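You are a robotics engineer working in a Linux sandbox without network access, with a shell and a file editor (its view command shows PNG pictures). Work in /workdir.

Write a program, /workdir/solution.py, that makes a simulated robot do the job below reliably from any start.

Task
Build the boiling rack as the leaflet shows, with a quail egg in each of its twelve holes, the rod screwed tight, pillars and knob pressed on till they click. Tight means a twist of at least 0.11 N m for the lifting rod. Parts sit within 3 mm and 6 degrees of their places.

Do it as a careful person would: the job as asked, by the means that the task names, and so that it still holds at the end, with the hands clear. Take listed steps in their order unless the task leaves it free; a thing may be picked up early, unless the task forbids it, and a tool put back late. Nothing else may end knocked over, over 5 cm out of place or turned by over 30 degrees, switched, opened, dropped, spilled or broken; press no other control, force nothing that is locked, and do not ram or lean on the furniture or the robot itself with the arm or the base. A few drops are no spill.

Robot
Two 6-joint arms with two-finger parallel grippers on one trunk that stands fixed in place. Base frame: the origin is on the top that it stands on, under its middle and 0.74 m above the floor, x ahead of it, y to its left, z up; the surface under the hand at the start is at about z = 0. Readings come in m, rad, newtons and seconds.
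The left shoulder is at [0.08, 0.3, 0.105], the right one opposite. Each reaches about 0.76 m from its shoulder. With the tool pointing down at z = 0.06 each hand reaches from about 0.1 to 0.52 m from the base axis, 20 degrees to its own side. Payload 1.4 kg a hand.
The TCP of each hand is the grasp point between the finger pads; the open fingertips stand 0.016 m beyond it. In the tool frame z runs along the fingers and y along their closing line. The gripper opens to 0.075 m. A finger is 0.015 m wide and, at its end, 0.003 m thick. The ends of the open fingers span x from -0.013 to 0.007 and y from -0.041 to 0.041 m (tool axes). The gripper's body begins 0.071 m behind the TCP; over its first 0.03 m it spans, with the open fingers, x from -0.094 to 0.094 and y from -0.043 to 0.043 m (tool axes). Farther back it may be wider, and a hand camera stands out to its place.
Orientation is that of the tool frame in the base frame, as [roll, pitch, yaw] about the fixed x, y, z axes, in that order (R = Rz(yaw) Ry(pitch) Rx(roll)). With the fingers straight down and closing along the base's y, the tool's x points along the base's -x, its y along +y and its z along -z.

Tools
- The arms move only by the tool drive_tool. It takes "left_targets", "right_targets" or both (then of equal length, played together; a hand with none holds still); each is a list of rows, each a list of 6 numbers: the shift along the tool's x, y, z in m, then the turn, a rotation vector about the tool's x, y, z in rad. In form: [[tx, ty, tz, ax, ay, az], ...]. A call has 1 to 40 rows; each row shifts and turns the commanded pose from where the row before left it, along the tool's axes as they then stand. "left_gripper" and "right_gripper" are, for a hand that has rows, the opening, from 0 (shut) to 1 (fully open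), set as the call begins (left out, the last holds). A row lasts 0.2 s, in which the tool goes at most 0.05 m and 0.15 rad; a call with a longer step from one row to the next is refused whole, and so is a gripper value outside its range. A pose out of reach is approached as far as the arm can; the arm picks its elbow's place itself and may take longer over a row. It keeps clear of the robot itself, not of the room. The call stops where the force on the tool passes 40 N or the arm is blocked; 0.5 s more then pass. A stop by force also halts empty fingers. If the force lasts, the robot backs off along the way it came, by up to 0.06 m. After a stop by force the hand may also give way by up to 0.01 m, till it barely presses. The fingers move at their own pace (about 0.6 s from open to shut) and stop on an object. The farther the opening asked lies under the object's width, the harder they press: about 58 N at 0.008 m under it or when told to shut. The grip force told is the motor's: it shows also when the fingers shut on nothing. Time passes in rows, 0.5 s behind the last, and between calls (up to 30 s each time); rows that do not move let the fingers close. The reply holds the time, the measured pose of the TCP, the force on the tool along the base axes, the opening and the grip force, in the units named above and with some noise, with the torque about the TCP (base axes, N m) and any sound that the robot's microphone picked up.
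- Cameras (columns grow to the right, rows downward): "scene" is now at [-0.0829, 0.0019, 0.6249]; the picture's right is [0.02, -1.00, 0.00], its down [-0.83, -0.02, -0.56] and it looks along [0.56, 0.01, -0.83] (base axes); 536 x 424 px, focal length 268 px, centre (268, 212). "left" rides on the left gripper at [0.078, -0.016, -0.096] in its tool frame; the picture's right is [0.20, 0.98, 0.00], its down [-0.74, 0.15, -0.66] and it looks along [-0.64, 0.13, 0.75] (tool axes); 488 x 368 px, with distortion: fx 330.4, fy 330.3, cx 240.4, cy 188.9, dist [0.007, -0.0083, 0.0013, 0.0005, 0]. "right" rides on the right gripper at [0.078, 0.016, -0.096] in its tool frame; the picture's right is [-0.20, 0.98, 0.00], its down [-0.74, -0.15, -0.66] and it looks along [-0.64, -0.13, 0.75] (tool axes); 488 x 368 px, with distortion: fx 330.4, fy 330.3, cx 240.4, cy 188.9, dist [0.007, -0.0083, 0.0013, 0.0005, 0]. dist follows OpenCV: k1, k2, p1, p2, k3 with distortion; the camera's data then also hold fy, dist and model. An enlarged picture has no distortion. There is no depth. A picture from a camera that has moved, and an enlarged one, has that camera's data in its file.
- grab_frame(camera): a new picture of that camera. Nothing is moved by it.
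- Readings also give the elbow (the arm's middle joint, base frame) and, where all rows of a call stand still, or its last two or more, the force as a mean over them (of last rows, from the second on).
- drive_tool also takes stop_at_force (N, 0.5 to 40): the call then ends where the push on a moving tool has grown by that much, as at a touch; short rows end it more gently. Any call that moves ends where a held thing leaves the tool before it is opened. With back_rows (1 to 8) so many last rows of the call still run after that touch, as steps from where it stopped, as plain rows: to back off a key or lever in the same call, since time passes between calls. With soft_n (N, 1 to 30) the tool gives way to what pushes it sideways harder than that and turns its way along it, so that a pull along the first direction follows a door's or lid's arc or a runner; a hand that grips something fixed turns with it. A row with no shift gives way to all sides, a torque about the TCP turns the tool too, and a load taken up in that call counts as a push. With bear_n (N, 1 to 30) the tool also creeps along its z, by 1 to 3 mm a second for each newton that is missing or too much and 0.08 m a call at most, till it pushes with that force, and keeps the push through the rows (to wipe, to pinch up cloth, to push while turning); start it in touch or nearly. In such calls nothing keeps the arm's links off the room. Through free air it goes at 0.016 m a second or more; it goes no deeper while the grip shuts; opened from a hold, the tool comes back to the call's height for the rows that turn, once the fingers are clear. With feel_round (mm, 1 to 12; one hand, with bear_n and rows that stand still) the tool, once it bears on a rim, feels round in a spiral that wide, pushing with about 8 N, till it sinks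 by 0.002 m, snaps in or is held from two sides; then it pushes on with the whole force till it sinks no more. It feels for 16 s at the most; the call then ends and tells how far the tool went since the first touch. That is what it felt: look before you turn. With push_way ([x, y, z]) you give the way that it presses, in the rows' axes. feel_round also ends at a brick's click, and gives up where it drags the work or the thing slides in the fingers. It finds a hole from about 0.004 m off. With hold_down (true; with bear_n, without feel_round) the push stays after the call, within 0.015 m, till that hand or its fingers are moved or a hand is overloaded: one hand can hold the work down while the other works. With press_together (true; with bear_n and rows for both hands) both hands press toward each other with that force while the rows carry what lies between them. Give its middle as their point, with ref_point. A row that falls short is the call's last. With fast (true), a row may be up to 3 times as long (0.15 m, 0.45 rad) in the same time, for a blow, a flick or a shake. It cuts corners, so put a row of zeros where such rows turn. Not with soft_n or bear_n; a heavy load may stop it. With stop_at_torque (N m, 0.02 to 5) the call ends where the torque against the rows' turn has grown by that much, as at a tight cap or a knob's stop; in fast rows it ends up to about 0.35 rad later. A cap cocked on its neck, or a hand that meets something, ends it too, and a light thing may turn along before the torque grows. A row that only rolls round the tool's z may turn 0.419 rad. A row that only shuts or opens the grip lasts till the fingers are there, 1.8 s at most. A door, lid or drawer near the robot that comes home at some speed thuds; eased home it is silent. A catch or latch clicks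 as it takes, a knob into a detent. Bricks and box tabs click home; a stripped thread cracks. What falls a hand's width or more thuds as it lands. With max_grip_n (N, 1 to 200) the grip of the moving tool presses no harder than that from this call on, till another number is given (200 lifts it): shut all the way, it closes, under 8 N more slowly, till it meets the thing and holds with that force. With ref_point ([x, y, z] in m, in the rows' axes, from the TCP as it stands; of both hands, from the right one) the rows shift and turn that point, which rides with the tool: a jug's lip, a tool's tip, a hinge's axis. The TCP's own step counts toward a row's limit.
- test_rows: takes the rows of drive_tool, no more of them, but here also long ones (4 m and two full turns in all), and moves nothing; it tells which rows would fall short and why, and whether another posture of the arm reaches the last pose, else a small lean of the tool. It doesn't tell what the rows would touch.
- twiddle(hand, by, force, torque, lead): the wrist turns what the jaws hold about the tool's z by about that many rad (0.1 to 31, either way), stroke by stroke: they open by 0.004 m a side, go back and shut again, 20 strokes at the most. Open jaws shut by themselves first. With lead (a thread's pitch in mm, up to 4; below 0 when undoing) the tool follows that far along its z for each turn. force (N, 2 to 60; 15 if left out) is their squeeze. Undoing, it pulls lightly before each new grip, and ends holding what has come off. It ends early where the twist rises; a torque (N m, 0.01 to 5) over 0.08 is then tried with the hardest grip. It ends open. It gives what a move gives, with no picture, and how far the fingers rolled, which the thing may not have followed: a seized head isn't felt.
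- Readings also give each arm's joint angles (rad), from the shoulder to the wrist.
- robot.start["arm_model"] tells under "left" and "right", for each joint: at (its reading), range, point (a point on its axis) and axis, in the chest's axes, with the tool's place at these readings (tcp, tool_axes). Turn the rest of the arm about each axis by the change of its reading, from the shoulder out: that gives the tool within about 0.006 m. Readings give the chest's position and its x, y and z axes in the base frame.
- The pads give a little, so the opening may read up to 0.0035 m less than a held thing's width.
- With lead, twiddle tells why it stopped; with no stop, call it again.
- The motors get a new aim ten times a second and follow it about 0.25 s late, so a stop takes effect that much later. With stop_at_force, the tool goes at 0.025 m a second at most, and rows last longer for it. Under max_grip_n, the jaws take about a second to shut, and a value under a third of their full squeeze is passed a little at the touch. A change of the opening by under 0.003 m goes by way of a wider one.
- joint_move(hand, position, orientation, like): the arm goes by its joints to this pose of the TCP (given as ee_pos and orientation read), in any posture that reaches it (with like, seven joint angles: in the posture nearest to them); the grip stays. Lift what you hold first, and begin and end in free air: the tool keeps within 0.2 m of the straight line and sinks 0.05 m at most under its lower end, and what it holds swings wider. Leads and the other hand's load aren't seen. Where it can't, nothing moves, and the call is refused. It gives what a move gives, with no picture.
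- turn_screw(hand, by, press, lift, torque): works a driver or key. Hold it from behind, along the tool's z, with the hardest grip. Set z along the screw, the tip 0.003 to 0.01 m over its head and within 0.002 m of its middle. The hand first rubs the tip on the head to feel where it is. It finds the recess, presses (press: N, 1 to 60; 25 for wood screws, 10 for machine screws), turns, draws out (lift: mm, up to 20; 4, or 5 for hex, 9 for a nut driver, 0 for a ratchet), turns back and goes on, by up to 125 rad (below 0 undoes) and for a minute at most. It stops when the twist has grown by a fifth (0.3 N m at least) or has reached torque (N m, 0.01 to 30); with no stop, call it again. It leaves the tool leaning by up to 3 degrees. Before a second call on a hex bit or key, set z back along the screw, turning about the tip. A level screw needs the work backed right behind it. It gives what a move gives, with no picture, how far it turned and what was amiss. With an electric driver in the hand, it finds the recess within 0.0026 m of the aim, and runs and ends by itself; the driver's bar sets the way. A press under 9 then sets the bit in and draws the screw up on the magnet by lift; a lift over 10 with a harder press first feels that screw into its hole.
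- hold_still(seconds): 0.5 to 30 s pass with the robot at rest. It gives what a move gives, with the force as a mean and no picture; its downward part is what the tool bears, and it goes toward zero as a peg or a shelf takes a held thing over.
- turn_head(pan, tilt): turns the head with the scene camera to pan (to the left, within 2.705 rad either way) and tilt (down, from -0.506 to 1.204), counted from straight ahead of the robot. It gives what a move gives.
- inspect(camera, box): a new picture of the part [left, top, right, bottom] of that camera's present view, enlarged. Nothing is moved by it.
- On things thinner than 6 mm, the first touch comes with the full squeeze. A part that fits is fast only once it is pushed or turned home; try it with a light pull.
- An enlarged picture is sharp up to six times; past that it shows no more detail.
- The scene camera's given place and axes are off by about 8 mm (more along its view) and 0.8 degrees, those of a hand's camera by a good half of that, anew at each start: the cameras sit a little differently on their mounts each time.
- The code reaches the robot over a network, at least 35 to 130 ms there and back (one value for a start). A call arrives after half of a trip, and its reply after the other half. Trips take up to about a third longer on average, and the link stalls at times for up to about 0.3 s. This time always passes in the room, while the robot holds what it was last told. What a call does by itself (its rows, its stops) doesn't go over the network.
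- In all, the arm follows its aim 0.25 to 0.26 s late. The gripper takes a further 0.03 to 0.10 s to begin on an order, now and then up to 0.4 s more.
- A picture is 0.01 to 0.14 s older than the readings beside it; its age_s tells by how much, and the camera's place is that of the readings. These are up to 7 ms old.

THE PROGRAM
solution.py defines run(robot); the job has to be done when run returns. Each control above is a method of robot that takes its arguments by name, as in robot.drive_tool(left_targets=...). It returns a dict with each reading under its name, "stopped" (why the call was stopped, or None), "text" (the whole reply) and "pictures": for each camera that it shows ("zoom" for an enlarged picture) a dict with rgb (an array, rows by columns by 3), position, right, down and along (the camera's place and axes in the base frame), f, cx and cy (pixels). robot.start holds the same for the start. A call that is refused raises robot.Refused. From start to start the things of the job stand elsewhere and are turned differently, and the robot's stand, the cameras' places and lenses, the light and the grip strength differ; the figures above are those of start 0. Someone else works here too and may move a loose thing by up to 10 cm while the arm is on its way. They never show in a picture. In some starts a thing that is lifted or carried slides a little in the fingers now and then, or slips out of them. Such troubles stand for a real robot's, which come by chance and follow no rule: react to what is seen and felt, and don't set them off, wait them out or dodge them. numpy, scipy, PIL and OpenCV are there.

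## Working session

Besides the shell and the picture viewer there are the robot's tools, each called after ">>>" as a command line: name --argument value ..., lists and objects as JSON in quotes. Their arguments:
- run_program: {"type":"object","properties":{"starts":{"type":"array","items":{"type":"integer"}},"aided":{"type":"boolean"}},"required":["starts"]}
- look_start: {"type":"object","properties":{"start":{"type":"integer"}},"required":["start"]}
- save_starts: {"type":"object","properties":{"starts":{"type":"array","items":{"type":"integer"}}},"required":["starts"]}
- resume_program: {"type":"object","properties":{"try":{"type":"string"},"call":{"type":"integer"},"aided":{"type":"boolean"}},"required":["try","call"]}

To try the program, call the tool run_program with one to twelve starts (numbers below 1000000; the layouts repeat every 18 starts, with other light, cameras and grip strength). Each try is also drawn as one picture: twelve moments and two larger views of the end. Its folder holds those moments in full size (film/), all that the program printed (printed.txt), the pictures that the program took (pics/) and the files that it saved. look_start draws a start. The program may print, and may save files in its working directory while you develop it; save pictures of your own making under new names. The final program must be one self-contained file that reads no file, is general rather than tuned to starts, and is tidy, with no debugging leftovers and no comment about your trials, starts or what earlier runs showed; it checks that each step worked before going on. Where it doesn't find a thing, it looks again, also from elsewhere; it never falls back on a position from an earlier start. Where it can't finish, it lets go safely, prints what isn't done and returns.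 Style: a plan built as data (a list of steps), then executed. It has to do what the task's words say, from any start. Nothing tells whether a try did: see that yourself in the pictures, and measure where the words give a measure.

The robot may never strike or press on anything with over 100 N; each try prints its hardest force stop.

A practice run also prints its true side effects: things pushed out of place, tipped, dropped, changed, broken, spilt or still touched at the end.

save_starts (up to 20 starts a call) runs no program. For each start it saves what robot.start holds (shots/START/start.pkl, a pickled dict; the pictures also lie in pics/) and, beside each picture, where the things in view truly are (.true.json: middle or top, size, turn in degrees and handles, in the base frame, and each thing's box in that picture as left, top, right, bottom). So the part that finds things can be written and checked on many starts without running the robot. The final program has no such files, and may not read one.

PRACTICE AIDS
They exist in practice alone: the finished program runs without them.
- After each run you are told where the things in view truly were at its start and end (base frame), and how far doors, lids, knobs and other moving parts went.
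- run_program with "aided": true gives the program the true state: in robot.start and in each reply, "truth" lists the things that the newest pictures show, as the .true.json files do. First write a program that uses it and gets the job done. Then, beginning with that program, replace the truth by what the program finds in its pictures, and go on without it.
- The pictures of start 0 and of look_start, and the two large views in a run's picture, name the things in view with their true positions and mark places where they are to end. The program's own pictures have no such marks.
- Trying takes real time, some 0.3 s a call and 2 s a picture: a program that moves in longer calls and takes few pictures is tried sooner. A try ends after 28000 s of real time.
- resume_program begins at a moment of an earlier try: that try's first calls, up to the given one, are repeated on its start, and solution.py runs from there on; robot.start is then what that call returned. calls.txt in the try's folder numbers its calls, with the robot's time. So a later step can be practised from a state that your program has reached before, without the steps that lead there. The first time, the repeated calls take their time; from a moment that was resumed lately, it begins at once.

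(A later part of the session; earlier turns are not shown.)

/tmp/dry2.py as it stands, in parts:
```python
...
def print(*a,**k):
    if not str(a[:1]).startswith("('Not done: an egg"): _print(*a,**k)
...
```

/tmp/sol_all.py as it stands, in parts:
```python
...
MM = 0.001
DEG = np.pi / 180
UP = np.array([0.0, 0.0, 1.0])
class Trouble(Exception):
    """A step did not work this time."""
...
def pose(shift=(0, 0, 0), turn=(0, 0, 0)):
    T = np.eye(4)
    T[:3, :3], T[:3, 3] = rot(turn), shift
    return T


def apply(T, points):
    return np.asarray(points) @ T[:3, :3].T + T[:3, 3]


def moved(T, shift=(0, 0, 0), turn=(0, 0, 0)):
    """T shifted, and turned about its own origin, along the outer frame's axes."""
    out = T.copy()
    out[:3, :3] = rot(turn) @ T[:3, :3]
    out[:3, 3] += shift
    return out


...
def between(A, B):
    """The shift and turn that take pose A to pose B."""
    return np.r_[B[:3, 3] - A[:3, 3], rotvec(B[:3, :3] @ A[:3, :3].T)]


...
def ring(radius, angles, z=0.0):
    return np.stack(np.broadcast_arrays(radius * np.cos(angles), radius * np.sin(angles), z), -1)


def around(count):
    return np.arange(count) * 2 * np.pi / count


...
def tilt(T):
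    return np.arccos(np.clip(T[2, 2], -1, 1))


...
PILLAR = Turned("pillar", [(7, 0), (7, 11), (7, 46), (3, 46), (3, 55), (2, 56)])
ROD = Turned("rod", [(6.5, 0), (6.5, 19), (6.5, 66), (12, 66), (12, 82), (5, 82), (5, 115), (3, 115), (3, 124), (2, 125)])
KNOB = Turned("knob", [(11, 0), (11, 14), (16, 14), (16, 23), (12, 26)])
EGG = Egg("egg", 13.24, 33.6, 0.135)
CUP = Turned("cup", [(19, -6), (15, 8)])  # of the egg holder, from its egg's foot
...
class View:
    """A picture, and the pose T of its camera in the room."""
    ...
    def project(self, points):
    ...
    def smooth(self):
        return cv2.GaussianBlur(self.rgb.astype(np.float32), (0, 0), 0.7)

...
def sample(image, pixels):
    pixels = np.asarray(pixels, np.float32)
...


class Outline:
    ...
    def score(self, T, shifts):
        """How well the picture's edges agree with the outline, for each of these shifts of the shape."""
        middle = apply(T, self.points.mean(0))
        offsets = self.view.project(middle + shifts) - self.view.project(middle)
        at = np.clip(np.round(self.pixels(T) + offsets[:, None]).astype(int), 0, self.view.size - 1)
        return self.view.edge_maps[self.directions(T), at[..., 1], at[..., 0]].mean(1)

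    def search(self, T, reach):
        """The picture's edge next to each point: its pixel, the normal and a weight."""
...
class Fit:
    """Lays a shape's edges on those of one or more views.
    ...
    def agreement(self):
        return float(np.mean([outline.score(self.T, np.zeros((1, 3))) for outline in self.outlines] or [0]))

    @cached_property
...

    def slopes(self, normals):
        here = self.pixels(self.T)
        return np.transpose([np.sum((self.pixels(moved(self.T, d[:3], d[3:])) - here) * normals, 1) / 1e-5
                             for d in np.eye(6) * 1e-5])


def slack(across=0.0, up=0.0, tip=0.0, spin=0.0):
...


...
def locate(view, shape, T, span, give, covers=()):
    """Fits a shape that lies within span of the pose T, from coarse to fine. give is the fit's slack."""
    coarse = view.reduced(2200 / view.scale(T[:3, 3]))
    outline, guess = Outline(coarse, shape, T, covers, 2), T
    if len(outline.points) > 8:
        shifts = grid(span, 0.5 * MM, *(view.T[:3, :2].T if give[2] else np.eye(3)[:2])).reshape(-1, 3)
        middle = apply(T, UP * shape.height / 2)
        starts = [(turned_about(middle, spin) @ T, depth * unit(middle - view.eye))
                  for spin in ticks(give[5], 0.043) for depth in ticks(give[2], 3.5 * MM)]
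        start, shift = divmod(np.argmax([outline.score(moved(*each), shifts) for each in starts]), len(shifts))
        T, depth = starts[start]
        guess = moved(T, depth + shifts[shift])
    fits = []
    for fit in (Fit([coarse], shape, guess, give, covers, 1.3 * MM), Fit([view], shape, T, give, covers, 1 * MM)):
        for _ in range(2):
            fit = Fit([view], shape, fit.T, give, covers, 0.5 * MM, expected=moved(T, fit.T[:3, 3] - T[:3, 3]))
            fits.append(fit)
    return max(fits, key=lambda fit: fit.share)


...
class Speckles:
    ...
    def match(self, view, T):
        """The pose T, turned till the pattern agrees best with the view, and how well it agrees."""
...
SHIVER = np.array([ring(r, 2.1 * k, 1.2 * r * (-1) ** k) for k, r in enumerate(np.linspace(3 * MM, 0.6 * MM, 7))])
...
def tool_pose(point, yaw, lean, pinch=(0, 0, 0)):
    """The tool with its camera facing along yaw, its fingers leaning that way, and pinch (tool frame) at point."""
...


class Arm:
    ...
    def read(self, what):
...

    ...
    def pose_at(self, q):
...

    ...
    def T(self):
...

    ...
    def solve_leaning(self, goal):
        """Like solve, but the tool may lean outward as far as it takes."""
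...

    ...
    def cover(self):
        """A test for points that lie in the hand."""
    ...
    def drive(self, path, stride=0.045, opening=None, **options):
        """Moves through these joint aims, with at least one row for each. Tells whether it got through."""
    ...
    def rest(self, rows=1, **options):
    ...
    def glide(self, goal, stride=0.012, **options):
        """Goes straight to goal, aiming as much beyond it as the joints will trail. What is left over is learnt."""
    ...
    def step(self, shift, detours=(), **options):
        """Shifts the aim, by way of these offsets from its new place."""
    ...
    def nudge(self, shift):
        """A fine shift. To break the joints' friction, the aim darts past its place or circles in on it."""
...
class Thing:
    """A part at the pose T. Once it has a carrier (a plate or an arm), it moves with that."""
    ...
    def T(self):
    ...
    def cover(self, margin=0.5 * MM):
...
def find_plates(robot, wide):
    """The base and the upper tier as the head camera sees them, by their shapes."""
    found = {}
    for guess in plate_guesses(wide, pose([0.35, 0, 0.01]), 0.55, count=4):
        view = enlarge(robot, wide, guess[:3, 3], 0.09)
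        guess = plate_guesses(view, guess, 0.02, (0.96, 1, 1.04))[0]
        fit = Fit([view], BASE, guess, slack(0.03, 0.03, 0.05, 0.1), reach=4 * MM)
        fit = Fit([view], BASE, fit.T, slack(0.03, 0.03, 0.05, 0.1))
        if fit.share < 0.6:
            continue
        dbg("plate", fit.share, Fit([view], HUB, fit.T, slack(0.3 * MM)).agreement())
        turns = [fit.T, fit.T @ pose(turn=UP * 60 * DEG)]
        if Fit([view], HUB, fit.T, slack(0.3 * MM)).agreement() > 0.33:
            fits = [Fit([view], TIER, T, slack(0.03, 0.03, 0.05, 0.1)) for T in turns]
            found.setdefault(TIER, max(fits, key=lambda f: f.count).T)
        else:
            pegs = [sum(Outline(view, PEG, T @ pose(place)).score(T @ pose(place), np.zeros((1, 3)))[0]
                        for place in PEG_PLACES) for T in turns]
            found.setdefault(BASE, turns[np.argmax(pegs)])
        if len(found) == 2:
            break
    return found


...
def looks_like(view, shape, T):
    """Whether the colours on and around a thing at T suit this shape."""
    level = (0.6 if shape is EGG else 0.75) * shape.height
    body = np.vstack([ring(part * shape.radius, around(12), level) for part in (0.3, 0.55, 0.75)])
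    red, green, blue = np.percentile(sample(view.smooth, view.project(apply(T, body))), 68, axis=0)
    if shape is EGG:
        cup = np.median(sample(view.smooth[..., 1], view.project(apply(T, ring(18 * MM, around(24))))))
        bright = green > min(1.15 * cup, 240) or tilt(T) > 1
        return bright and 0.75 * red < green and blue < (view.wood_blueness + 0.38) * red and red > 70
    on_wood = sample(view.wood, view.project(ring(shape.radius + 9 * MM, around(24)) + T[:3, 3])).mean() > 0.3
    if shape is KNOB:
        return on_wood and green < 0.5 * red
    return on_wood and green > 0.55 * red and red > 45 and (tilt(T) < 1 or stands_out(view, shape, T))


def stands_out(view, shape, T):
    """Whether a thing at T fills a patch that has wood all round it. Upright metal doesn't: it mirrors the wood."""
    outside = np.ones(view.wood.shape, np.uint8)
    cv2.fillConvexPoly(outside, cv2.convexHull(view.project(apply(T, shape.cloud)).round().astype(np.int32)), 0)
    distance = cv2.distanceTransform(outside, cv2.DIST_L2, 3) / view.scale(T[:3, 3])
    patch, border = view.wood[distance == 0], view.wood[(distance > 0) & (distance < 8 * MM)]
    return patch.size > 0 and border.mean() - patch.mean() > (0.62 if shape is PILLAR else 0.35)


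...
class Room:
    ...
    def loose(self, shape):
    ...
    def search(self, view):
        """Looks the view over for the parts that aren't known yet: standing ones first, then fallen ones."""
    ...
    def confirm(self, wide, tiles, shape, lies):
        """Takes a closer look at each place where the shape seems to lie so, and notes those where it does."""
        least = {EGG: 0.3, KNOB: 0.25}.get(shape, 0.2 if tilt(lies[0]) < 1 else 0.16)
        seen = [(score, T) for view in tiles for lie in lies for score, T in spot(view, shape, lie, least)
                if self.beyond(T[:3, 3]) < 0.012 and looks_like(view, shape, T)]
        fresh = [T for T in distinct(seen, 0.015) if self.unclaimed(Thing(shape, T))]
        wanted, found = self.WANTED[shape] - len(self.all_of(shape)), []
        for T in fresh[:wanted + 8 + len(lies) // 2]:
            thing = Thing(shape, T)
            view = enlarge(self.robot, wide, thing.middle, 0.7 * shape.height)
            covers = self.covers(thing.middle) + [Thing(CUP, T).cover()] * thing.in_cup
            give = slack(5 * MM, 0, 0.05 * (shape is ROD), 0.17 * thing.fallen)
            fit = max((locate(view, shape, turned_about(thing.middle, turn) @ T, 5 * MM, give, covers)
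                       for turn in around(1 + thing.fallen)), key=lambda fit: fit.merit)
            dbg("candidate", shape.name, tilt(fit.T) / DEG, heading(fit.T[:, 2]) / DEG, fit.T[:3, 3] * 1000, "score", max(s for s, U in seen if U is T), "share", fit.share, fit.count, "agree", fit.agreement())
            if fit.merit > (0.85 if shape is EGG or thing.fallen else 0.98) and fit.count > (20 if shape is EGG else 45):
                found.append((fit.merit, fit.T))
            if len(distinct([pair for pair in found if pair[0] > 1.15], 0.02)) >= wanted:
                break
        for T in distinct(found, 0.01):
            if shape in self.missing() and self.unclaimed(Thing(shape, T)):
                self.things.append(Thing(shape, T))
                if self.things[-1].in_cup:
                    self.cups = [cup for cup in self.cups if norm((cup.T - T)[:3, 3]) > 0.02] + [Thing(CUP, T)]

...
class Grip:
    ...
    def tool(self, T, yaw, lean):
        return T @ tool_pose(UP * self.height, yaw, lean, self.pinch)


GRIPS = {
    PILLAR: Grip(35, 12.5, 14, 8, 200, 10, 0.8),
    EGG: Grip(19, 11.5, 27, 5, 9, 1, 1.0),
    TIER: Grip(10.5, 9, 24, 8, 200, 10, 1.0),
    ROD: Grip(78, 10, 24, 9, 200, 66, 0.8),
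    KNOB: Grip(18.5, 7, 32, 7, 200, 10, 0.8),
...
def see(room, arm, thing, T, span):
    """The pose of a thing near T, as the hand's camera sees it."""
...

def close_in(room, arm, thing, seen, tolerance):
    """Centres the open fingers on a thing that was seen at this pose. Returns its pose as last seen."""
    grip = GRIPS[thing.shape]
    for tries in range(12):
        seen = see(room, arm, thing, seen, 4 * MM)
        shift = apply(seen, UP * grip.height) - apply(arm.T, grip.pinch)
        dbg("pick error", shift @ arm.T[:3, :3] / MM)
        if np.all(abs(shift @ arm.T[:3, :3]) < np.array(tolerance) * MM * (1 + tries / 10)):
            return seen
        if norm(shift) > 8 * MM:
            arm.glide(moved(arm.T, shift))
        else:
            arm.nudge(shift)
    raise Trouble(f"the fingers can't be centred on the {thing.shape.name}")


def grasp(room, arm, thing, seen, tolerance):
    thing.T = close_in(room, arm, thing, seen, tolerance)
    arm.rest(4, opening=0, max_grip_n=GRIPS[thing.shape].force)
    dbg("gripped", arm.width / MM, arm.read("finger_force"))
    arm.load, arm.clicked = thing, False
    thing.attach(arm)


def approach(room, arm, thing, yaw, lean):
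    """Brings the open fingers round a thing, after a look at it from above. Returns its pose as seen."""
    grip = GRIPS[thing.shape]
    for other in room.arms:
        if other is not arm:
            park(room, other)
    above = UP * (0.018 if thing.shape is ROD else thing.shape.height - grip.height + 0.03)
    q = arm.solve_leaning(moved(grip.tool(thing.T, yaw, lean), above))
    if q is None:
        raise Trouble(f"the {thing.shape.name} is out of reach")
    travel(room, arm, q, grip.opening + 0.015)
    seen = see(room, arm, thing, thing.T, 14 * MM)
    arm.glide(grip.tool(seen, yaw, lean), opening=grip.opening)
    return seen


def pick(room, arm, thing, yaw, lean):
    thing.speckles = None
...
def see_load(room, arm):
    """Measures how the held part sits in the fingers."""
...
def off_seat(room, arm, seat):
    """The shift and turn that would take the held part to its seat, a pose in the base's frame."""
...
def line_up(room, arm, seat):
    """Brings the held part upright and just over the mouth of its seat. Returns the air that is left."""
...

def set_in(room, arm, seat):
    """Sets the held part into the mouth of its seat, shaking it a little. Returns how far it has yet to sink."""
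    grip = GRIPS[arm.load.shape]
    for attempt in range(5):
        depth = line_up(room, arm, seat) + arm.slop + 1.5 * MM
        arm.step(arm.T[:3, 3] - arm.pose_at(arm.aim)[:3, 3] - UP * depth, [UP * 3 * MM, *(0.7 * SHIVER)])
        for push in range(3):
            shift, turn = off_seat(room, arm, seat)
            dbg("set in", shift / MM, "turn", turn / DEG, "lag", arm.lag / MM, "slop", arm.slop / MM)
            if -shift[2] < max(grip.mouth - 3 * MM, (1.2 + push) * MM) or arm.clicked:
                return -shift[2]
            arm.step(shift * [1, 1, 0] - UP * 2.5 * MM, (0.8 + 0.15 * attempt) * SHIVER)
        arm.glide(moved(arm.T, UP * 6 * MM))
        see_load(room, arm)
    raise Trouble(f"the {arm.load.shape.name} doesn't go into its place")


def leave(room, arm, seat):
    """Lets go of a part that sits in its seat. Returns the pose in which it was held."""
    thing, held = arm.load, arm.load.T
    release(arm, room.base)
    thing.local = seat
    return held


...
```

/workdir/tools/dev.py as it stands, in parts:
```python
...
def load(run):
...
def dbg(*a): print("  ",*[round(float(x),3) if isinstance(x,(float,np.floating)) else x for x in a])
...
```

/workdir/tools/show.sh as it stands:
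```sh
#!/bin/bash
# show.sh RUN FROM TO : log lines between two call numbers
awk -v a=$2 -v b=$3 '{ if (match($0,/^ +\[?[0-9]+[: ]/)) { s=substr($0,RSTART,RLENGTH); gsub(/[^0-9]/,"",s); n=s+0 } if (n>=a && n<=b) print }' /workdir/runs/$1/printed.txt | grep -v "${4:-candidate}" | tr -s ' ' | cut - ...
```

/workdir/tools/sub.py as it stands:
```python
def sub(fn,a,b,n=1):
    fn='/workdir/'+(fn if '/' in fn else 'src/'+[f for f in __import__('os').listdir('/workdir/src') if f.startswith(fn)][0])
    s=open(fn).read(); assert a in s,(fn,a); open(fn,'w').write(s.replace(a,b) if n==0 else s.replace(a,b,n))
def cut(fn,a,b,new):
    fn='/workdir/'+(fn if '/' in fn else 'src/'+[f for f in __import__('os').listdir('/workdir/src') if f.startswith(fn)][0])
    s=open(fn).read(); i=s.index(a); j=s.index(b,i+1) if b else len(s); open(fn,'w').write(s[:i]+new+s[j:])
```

View /tmp/m.png

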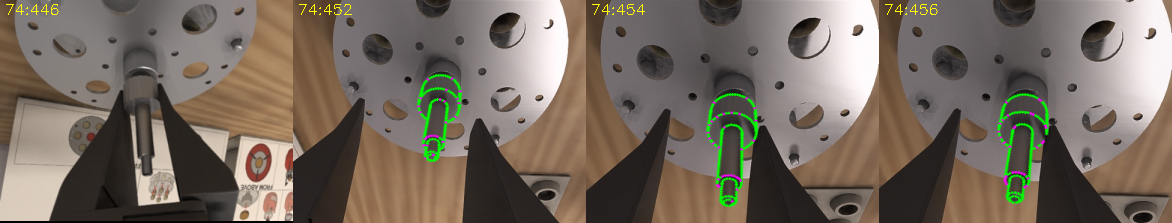

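```bash
cd /workdir && export OMP_NUM_THREADS=1; cat > tools/setin.py <<'E'
import re,glob,sys,numpy as np,collections
D=collections.defaultdict(list)
for f in sorted(glob.glob(f'/workdir/runs/{sys.argv[1]}_*/printed.txt')):
    n=0; prev=''
    for l in open(f):
        if 'set in' in l and 'line up' in prev: n+=1
        if ': set in' in l or ': line up' in l: prev=l
        m=re.match(r'\s*(\d+): MOUNTED (\w+)',l)
        if m: D[m[2]].append((n,f.split('/')[3][1:].replace('_start','/')+':'+m[1])); n=0
for k in D: print(k,sorted(collections.Counter(x[0] for x in D[k]).items()),[x for x in D[k] if x[0]>1][:14])
E
python3 tools/setin.py "02[23]"; grep -h TIGHT runs/02[23]*/printed.txt | awk '{$1="";print}' | tr -d '\n' | sed 's/TIGHT//g'; echo; tools/show.sh 023_start89 950 1020 "cand|see knob|line up" 140 | head -30; python3 tools/pic.py 6 0.45 023 89:104 89:107 89:116 91:186 89:175 88:221
```

```text
pillar [(1, 62), (2, 5), (3, 2), (4, 2)] [(2, '22/60:173'), (2, '22/60:217'), (2, '22/66:207'), (2, '22/73:289'), (3, '23/58:181'), (4, '23/58:247'), (3, '23/74:214'), (4, '23/77:273'), (2, '23/89:149')]
egg [(1, 263), (2, 5), (3, 2)] [(2, '22/58:349'), (3, '22/68:911'), (2, '22/68:950'), (2, '22/86:242'), (2, '23/74:249'), (2, '23/82:739'), (3, '23/83:406')]
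upper [(1, 19), (2, 2), (3, 1)] [(2, '22/80:446'), (2, '23/57:432'), (3, '23/62:427')]
rod [(1, 21), (2, 1)] [(2, '23/89:432')]
knob [(1, 17), (2, 3), (9, 1)] [(2, '22/66:778'), (2, '22/86:944'), (2, '23/77:962'), (9, '23/89:1016')]
  [-0.77 -0.25 0. ]  [-0.04 -0.56 0. ]  [0.6 0.08 0. ]  [ 0.44 -1.85 0. ]  [ 0.01 -0.92 0. ]  [0.51 0.49 0. ]  [-0.43 -0.8 0. ]  [ 0.2 -0.74 0. ]  [ 0.22 -0.25 0. ]  [0.99 0.27 0. ]  [-0.14 0.57 0. ]  [-0.25 -0.38 0. ]  [-0.02 -0.38 0. ]  [0.41 0.3 0. ]  [-0.45 0.12 0. ]  [ 0.22 -0.69 0. ]  [0.03 0.44 0. ]  [ 0.05 -0.69 0. ]  [ 0.6 -0.45 0. ]  [-0.36 0.13 0. ]  [-0.27 -1.23 0. ]  [-0.19 -0.27 0. ]
 950: line up [3.21 0.22] air 13.52 turn [-0.6 -0.07 0. ]
 952: line up [ 1.49 -1.14] air 4.26 turn [ 0.05 -0.2 0. ]
 954: line up [ 0.59 -0.81] air 2.518 turn [ 0.1 -0.19 0. ]
 956: line up [ 0.17 -0.39] air 2.508 turn [ 0.09 -0.24 0. ]
 958: set in [-0.81 -1.69 -9.9 ] turn [-0.18 0.56 0. ] lag 5.628 slop 5.369
 960: set in [-1.08 -1.54 -9.92] turn [-0.67 1.11 0. ] lag 8.753 slop 5.4
 962: set in [-1.33 -1.58 -9.95] turn [-1. 1.59 0. ] lag 11.133 slop 5.425
 965: see knob share 0.862 344 agree 0.512 off [ 0. 0.06 -0.02 0.09 0.01 0. ] pinch [-0.61 0.32 8.12]
 966: line up [-2.06 -2.6 ] air 6.02 turn [-1.5 2.05 0. ]
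 968: line up [ 0.99 -1.18] air 4.929 turn [0.03 0.14 0. ]
 970: line up [-0.75 0.12] air 4.683 turn [0.11 0.04 0. ]
 972: set in [-2.25 -0.02 -9.87] turn [-0.09 0.34 0. ] lag 6.2 slop 5.37
 974: set in [-2.38 0.02 -9.88] turn [-0.26 0.98 0. ] lag 8.047 slop 5.385
 976: set in [-2.53 0.14 -9.89] turn [-0.84 1.69 0. ] lag 11.018 slop 5.415
 979: see knob share 0.89 355 agree 0.503 off [ 0.02 -0.01 0.02 0. -0.03 0. ] pinch [-0.59 0.32 8.11]
 980: line up [-2.8 -0.12] air 3.195 turn [-0.77 2.47 0. ]
 982: line up [ 0.69 -1.43] air 4.468 turn [-0.31 0.22 0. ]
 984: line up [-0.37 0.01] air 4.468 turn [-0.12 0.13 0. ]
 986: set in [-1.36 -0.99 -9.82] turn [-0.6 0.33 0. ] lag 6.772 slop 5.374
 988: set in [-1.54 -1.01 -9.8 ] turn [-0.79 1.05 0. ] lag 8.952 slop 5.39
 990: set in [-1.79 -0.93 -9.97] turn [-1.25 1.57 0. ] lag 11.589 slop 5.422
 993: see knob share 0.854 340 agree 0.511 off [-0.03 0.02 -0.03 0.03 0.06 -0. ] pinch [-0.61 0.32 8.13]
 994: line up [-2.32 -1.44] air 7.536 turn [-1.52 2.25 0. ]
 996: line up [ 1.43 -1.41] air 3.867 turn [-0.2 -0.2 0. ]
 998: line up [-0.95 0.61] air 3.14 turn [-0.17 -0.18 0. ]
 1000: line up [-0.95 0.66] air 3.096 turn [-0.2 -0.19 0. ]
 1002: line up [-0.83 0.67] air 3.053 turn [-0.01 -0.25 0. ]
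 1004: line up [ 0.45 -0.09] air 3.052 turn [-0.2 -0.19 0. ]
 1006: set in [ 0.64 0.14 -8.29] turn [-0.59 0.18 0. ] lag 4.933 slop 5.345
 1008: set in [ 0.72 0.04 -8.14] turn [-0.48 0.37 0. ] lag 7.081 slop 5.35
```

View /tmp/m.png

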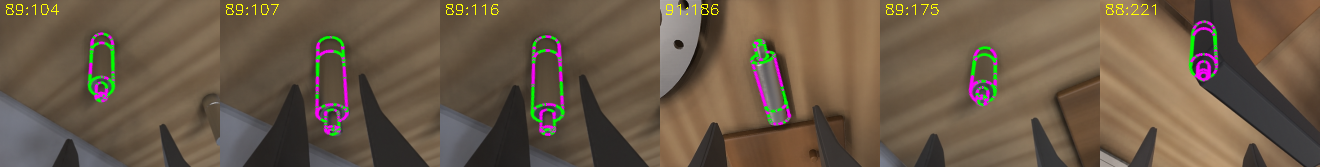

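```bash
cd /workdir && export OMP_NUM_THREADS=1; cat > /tmp/e.py <<'E'
exec(open('/workdir/tools/sub.py').read())
sub('30','''        """How well the picture's edges agree with the outline, for each of these shifts of the shape."""''','''        """How well the picture's edges agree with each point of the outline, for each of these shifts of the shape."""''')
sub('30','at[..., 1], at[..., 0]].mean(1)','at[..., 1], at[..., 0]]')
sub('30','outline.score(moved(*each), shifts) for each in starts]), len(shifts))','outline.score(moved(*each), shifts).mean(1) for each in starts]), len(shifts))')
sub('50','.score(T @ pose(place), np.zeros((1, 3)))[0]','.score(T @ pose(place), np.zeros((1, 3))).mean()')
sub('30','''        return float(np.mean([outline.score(self.T, np.zeros((1, 3))) for outline in self.outlines] or [0]))
''','''        return float(np.mean([outline.score(self.T, np.zeros((1, 3))).mean() for outline in self.outlines] or [0]))
''')
sub('30','''    def slopes(self, normals):''','''    def merit_across(self):
        """The merit of the edges that run across the shape's axis. A bar or a border has none to match them."""
        outline = self.outlines[0]
        merits = self.matched + outline.score(self.T, np.zeros((1, 3)))[0]
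        return np.average(merits, weights=(abs(outline.ways[:, 2]) < 0.5) + 1e-6)

    def slopes(self, normals):''')
cut('50','    if shape is EGG:\n        cup = ','def stands_out','''    if shape is EGG:
        cup = np.median(sample(view.smooth[..., 1], view.project(apply(T, ring(18 * MM, around(24))))))
        cream = 0.75 * red < green and blue < (view.wood_blueness + 0.38) * red and red > 70
        return green > 230 or cream and (green > 1.15 * cup or tilt(T) > 1)
    on_wood = sample(view.wood, view.project(ring(shape.radius + 9 * MM, around(24)) + T[:3, 3])).mean() > 0.3
    if shape is KNOB:
        return on_wood and green < (0.65 if red > 240 else 0.5) * red
    table = np.percentile(sample(view.smooth[..., 0], view.project(ring(0.035, around(24)) + T[:3, 3])), 60)
    return on_wood and green > 0.55 * red and red > 0.5 * table and (tilt(T) < 1 or stands_out(view, shape, T))


''')
sub('50','''            if fit.merit > (0.85 if shape is EGG or thing.fallen else 0.98) and fit.count > (20 if shape is EGG else 45):
''','''            if fit.merit > 0.97 and fit.count > (20 if shape is EGG else 45) and fit.merit_across() > 0.74:
''')
sub('50','"agree", fit.agreement())\n            if fit.merit','"agree", fit.agreement(), "across", fit.merit_across() if fit.count else 0)\n            if fit.merit')
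cut('70','def close_in(','def grasp(','''def close_in(room, arm, thing, seen, tolerance):
    """Centres the open fingers on a thing that was seen at this pose. Returns its pose as last seen."""
    grip, start = GRIPS[thing.shape], arm.T
    for tries in range(12):
        seen = see(room, arm, thing, seen, 4 * MM)
        shift = grip.shift(arm, seen)
        dbg("pick error", shift @ arm.T[:3, :3] / MM, "turned", norm(between(start, arm.T)[3:]) / DEG)
        if np.all(abs(shift @ arm.T[:3, :3]) < np.array(tolerance) * MM * (1 + tries / 10)):
            return seen
        if norm(between(start, arm.T)[3:]) > 7 * DEG:
            raise Trouble(f"a finger is caught beside the {thing.shape.name}")
        if norm(shift) > 8 * MM:
            arm.glide(moved(arm.T, shift))
        else:
            arm.nudge(shift)
    raise Trouble(f"the fingers can't be centred on the {thing.shape.name}")


''')
sub('70','''        return T @ tool_pose(UP * self.height, yaw, lean, self.pinch)
''','''        return T @ tool_pose(UP * self.height, yaw, lean, self.pinch)

    def shift(self, arm, T):
        """What would bring the arm's fingers to a part at T."""
        return apply(T, UP * self.height) - apply(arm.T, self.pinch)
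''')
sub('70','''    seen = see(room, arm, thing, thing.T, 14 * MM)
''','''    seen = see(room, arm, thing, thing.T, 14 * MM)
    for _ in range(2):
        aside = grip.shift(arm, seen) * [1, 1, 0]
        if abs(aside @ arm.T[:3, 1]) > 4 * MM:
            arm.nudge(aside @ arm.T[:3, 1] * arm.T[:3, 1])
''')
cut('70','def set_in(','def leave(','''def set_in(room, arm, seat):
    """Sets the held part into the mouth of its seat, shaking it a little. Returns how far it has yet to sink."""
    grip = GRIPS[arm.load.shape]
    for attempt, probe in enumerate(ring(np.array([0, 0, 0.8, 0.8, 0.8]) * MM, 2.1 * np.arange(5))):
        depth, left = line_up(room, arm, seat @ pose(probe)) + arm.slop + 1.5 * MM, np.inf
        arm.step(arm.T[:3, 3] - arm.pose_at(arm.aim)[:3, 3] - UP * depth, [UP * 3 * MM, *(0.7 * SHIVER)])
        for push in range(7):
            shift, turn = off_seat(room, arm, seat)
            dbg("set in", shift / MM, "turn", turn / DEG, "lag", arm.lag / MM, "slop", arm.slop / MM)
            sinking, left = push and left + shift[2] > 0.12 * MM, -shift[2]
            if left < max(grip.mouth - 3 * MM, (1.2 + min(push, 2)) * MM) or arm.clicked:
                return left
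            if push > 1 and not sinking:
                break
            arm.step(shift * [1, 1, 0] * (not sinking) - UP * 2.5 * MM, (0.8 + 0.15 * attempt) * SHIVER)
        arm.glide(moved(arm.T, UP * 6 * MM))
        see_load(room, arm)
    raise Trouble(f"the {arm.load.shape.name} doesn't go into its place")


''')
E
python3 /tmp/e.py; cat > /tmp/a.py <<'E'
exec(open('/workdir/tools/dev.py').read())
import collections
C=pickle.load(open('/tmp/cands.pkl','rb'))
SH={'egg':EGG,'pillar':PILLAR,'rod':ROD,'knob':KNOB}; R=collections.defaultdict(list)
for c in C:
    if c['count']<=(20 if c['kind']=='egg' else 45): continue
    v=View('scene',c['pic'],c['cam']); sh=SH[c['kind']]; T=c['T']
    f=Fit([v],sh,T,slack(0.2*MM),[Thing(CUP,T).cover()]*(sh is EGG and not c['fallen']),reach=0.5*MM)
    body = np.vstack([ring(part * sh.radius, around(12), 0.75*sh.height) for part in (0.3, 0.55, 0.75)])
    red=np.percentile(sample(v.smooth, v.project(apply(T, body))), 68, axis=0)[0]; table = np.percentile(sample(v.smooth[..., 0], v.project(ring(0.035, around(24)) + T[:3, 3])), 60)
    R[c['kind'],c['fallen'],bool(looks_like(v,sh,T))].append((round(c['merit'],2),round(float(f.merit_across()),2),round(float(red/table),2),c['run'][1:3]+'/'+c['run'][9:]+':%d'%c['call']))
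for k in sorted(R):
    print(k,len(R[k]),sorted(R[k])[:6] if k[2] else sorted(R[k])[-6:]); 
    if k[2]: print('      across',sorted(x[1] for x in R[k] if x[0]>0.97)[:6],'bright',sorted(x[2] for x in R[k] if x[0]>0.97)[:6])
E
python3 /tmp/a.py | tr -d "',"
```

```text
(egg False False) 1 [(0.85 0.87 0.61 22/62:373)]
(egg False True) 771 [(0.95 1.03 0.75 22/62:371) (1.14 1.09 1.42 22/86:30) (1.18 1.23 1.32 23/77:20) (1.18 1.3 1.42 21/51:25) (1.2 1.15 1.42 21/38:23) (1.2 1.4 1.52 21/51:22)]
      across [1.09 1.09 1.13 1.14 1.14 1.15] bright [1.26 1.26 1.27 1.27 1.27 1.28]
(egg True True) 3 [(0.81 0.94 0.91 23/83:43) (0.9 1.17 1.8 23/83:45) (0.95 1.04 1.8 23/83:40)]
      across [] bright []
(knob False True) 71 [(1.28 1.3 1.17 23/77:510) (1.37 1.39 1.14 22/66:31) (1.4 1.39 1.16 23/77:31) (1.41 1.46 1.02 21/46:402) (1.42 1.46 1.02 21/46:31) (1.42 1.46 1.02 21/46:355)]
      across [1.3 1.39 1.39 1.4 1.4 1.41] bright [0.95 1.02 1.02 1.02 1.03 1.08]
(knob True True) 12 [(1.39 1.37 1.38 21/44:402) (1.4 1.38 1.37 21/44:36) (1.41 1.38 1.37 21/44:470) (1.41 1.39 1.4 21/44:962) (1.41 1.4 1.38 21/44:893) (1.42 1.39 1.39 21/44:782)]
      across [1.37 1.38 1.38 1.39 1.39 1.4] bright [1.37 1.37 1.38 1.38 1.39 1.39]
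(pillar False False) 39 [(0.99 0.53 0.4 23/88:34) (0.99 0.55 0.41 23/88:284) (1.0 0.45 0.45 23/88:36) (1.01 0.45 0.48 22/73:38) (1.01 0.55 0.3 23/88:214) (1.01 0.62 0.3 23/88:38)]
(pillar False True) 126 [(1.0 0.83 0.81 23/77:43) (1.1 1.11 0.71 23/57:39) (1.11 1.12 0.7 22/57:149) (1.12 1.08 0.69 21/50:34) (1.12 1.12 0.69 22/57:39) (1.16 1.05 0.86 21/44:35)]
      across [0.83 1.05 1.05 1.07 1.08 1.08] bright [0.66 0.68 0.68 0.68 0.68 0.69]
(pillar True False) 11 [(0.9 0.72 0.92 22/73:203) (0.91 0.51 0.81 22/73:202) (0.98 0.5 0.4 23/88:348) (0.99 0.51 0.43 22/73:197) (1.02 0.61 0.44 22/73:196) (1.06 0.58 0.39 23/88:347)]
(pillar True True) 13 [(0.91 0.67 0.72 21/55:81) (0.95 0.78 1.04 21/52:243) (1.0 0.45 0.52 22/73:193) (1.04 0.59 0.51 22/73:190) (1.05 0.83 1.23 22/73:199) (1.05 0.89 1.21 23/91:45)]
      across [0.45 0.59 0.83 0.85 0.86 0.89] bright [0.51 0.52 0.9 0.95 0.97 0.97]
(rod False True) 65 [(0.82 0.52 0.69 23/77:518) (0.84 0.49 0.68 23/77:40) (1.26 1.24 0.9 21/46:32) (1.29 1.22 0.86 22/62:376) (1.29 1.23 0.91 23/62:32) (1.3 1.24 0.87 22/62:32)]
      across [1.2 1.22 1.22 1.22 1.23 1.24] bright [0.85 0.85 0.85 0.85 0.85 0.85]
(rod True True) 1 [(0.85 0.22 1.0 23/77:90)]
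      across [] bright []
```

```bash
cd /workdir && export OMP_NUM_THREADS=1; cat > /tmp/e.py <<'E'
exec(open('/workdir/tools/sub.py').read())
sub('50','''            if fit.merit > 0.97 and fit.count > (20 if shape is EGG else 45) and fit.merit_across() > 0.74:
''','''            merit, count = (1.05, 20) if shape is EGG else (0.95, 45)
            if fit.merit > merit and fit.count > count and fit.merit_across() > 0.74:
''')
E
python3 /tmp/e.py; cat > tools/slides.py <<'E'
import re,glob,sys,numpy as np,collections
for f in sorted(glob.glob(f'/workdir/runs/{sys.argv[1]}_*/printed.txt')):
    held=0; out=[]
    for l in open(f):
        if 'gripped' in l: held=1
        if re.search('MOUNTED|Trouble|set in|fine|plan|stroke',l): held=0
        m=re.match(r'\s*(\d+): see (.*) share (\S+) (\d+) agree (\S+) off \[(.*?)\]',l)
        if m and held:
            o=np.array(m[6].split(),float)
            if norm:=np.linalg.norm(o[:3])>2.5 and (held>1 or np.linalg.norm(o[:3])>3.5): out.append(f'{m[1]}#{held} {m[2]} {o[:5].round(1)}')
            held+=1
    if out: print(f.split('/')[3],'; '.join(out))
E
python3 tools/slides.py "02[123]" | sed 's/  */ /g' | cut -c1-260; grep -B3 -A1 "left the tool" runs/022*/printed.txt | cut -c1-150
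```

```text
021_start47 248#2 egg [ 0.2 -0.4 -2.6 0. -0. ]
022_start70 509#2 rod [-0.1 0. -5.8 0.3 -0. ]
022_start80 189#1 pillar [ -2. -0.6 -21.2 -0.5 3.4]; 191#2 pillar [ 0.6 -1. 3.6 -1.6 -0.9]; 413#2 upper tier [ 0.1 0. -3. -0.3 -1.3]; 748#2 knob [ 2.1 -1.6 0.6 -3.7 -7. ]
023_start58 113#2 pillar [ 0.9 0. -9. 0.2 -2.2]
023_start62 197#2 pillar [-1.6 -2.5 4.2 1.1 -1.4]
023_start83 839#2 egg [-3. 0.3 2.2 0. 0. ]
023_start89 119#1 pillar [-1. 2.1 2.6 -0.4 -0.1]; 219#2 egg [-0.2 2.8 -1.6 0. 0. ]
runs/022_start58/printed.txt-  362: pick error [ 0.31 -1.14  0.15]
runs/022_start58/printed.txt-  363: gripped 22.7 57.7
runs/022_start58/printed.txt-  365: see upper tier share 0.963 361 agree 0.61 off [-0.14  0.25  0.05  0.17 -0.   -0.19] pinch [-1.09 -0.51  9.19]
runs/022_start58/printed.txt:   [366 drive_tool] stopped in row 7 (left hand): the held thing left the tool; the commanded pose is now the measured on
runs/022_start58/printed.txt-Trouble in the step 'lay the upper tier on the pillars': the left arm was stopped on its way
--
runs/022_start70/printed.txt-  154: pick error [-1.49 -0.25  0.66]
runs/022_start70/printed.txt-  155: gripped 12.6 53.9
runs/022_start70/printed.txt-  157: see pillar share 0.811 241 agree 0.491 off [ 0.59  0.53 -0.   -0.3   0.07 -0.  ] pinch [-2.88  0.17 13.67]
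runs/022_start70/printed.txt:   [158 drive_tool] stopped in row 7 (right hand): the held thing left the tool; the commanded pose is now the measured o
runs/022_start70/printed.txt-Trouble in the step 'press the three pillars onto the base': the right arm was stopped on its way
```

```bash
cd /workdir && python3 tools/calls.py 022_start58 363 368; python3 tools/calls.py 022_start70 155 160; python3 - <<'E'
import pickle,numpy as np
np.set_printoptions(suppress=True,precision=3,linewidth=200)
for run,c in (('022_start58',366),('022_start70',158)):
    L=pickle.load(open(f'/workdir/runs/{run}/log.pkl','rb')); k=L[c][1]; r=np.array(k.get('left_targets') or k.get('right_targets')); print(np.cumsum(r[:9,:3],0).T, L[c][2].get('heard'))
E
ls exp | tail -5; cat tools/build.sh; sed -n 1,60p exp/dbg*.py 2>/dev/null | head -70
```

```text
363 l rows 4 t 417.3 [0.445 0.193 0.019] rpy [3.13 0.19 3.04] w 0.0227 g 57.7 F [0.2, 1.8, 1.4]  
364 l rows 3 t 418.5 [0.439 0.195 0.03 ] rpy [3.12 0.15 3.03] w 0.0227 g 58.0 F [-2.8, 0.7, -5.8]  
366 l rows 10 t 421.2 [0.427 0.098 0.143] rpy [-3.14  0.23  2.79] w 0.0 g 44.9 F [5.2, -0.4, 1.4]  stopped in row 7 (left hand): the held t
367 l rows 1 t 422.0 [0.428 0.098 0.142] rpy [-3.14  0.23  2.79] w 0.0 g 45.2 F [3.3, -1.0, 1.0]  
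368 l rows 3 t 423.4 [0.427 0.099 0.141] rpy [3.14 0.22 2.79] w 0.04 g 0.0 F [2.7, -1.2, 0.8]  
155 r rows 4 t 226.7 [ 0.372 -0.025  0.046] rpy [ 3.13  0.06 -2.43] w 0.0126 g 53.9 F [-0.8, -0.1, 0.1]  
156 r rows 3 t 227.9 [ 0.371 -0.025  0.065] rpy [ 3.13  0.05 -2.43] w 0.0126 g 54.0 F [-0.1, -0.6, -1.3]  
158 r rows 9 t 230.5 [ 0.239 -0.07   0.103] rpy [ 3.12  0.06 -2.23] w 0.0 g 41.5 F [-0.4, 0.0, -0.8]  stopped in row 7 (right hand): the held 
159 l rows 1 t 231.2 [0.259 0.34  0.274] rpy [-3.14  0.59 -2.94] w 0.0749 g 0.1 F [-1.0, 0.2, -0.8]  
160 r rows 1 t 232.0 [ 0.239 -0.071  0.103] rpy [ 3.12  0.06 -2.24] w 0.0 g 41.5 F [-1.0, -0.9, 0.3]  
[[-0.01  -0.016 -0.018 -0.017 -0.017 -0.016 -0.016 -0.016 -0.016]
 [-0.    -0.     0.001 -0.039 -0.08  -0.122 -0.165 -0.208 -0.252]
 [-0.031 -0.063 -0.095 -0.096 -0.097 -0.097 -0.097 -0.097 -0.097]] None
[[-0.001  0.028  0.062  0.101  0.119  0.137  0.155  0.173  0.174]
 [ 0.    -0.001 -0.002 -0.003  0.036  0.074  0.109  0.142  0.142]
 [-0.031 -0.039 -0.041 -0.037 -0.039 -0.04  -0.04  -0.039 -0.024]] None
e6.py
e7.py
e8.py
e9.py
lib0.py
#!/bin/bash
# build.sh            -> clean solution.py (dbg lines stripped)
# build.sh dev [exp]  -> with logging wrapper (and an experiment that overrides run)
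cd /workdir
if [ "$1" = dev ]; then cat src/[0-9]*.py $2 tools/logwrap.py > solution.py; else cat src/[0-9]*.py | grep -v '^\s*dbg(' > solution.py; fi
python3 -m py_compile solution.py && wc -l solution.py
```

```bash
cd /workdir && cat > exp/drop.py <<'E'


# practice only: lets one part of each kind fall just after it was lifted, to exercise the recovery
DROPPED = []
_travel = travel


def travel(room, arm, q, opening=None):
    shape = arm.load and arm.load.shape
    last_egg = shape is EGG and len(room.loose(EGG)) == 0 and int(abs(room.arms[0].home.sum()) * 1000) % 3 == 0
    if shape and shape not in DROPPED and (shape is not EGG or last_egg):
        DROPPED.append(shape)
        dbg("DROP", shape.name, arm.load.middle)
        up = arm.solve_leaning(moved(arm.T, UP * (0.03 if shape is ROD else 0.012)))
        arm.drive([up])
        arm.drive([arm.solve_leaning(moved(arm.T, UP * 0.06))] if arm.solve_leaning(moved(arm.T, UP * 0.06)) is not None else [up], opening=GRIPS[shape].width + 4 * MM)
        arm.rest(4, opening=0)
        raise Trouble("practice drop")
    return _travel(room, arm, q, opening)
E
tools/build.sh dev exp/drop.py
```

```text
1990 solution.py
```

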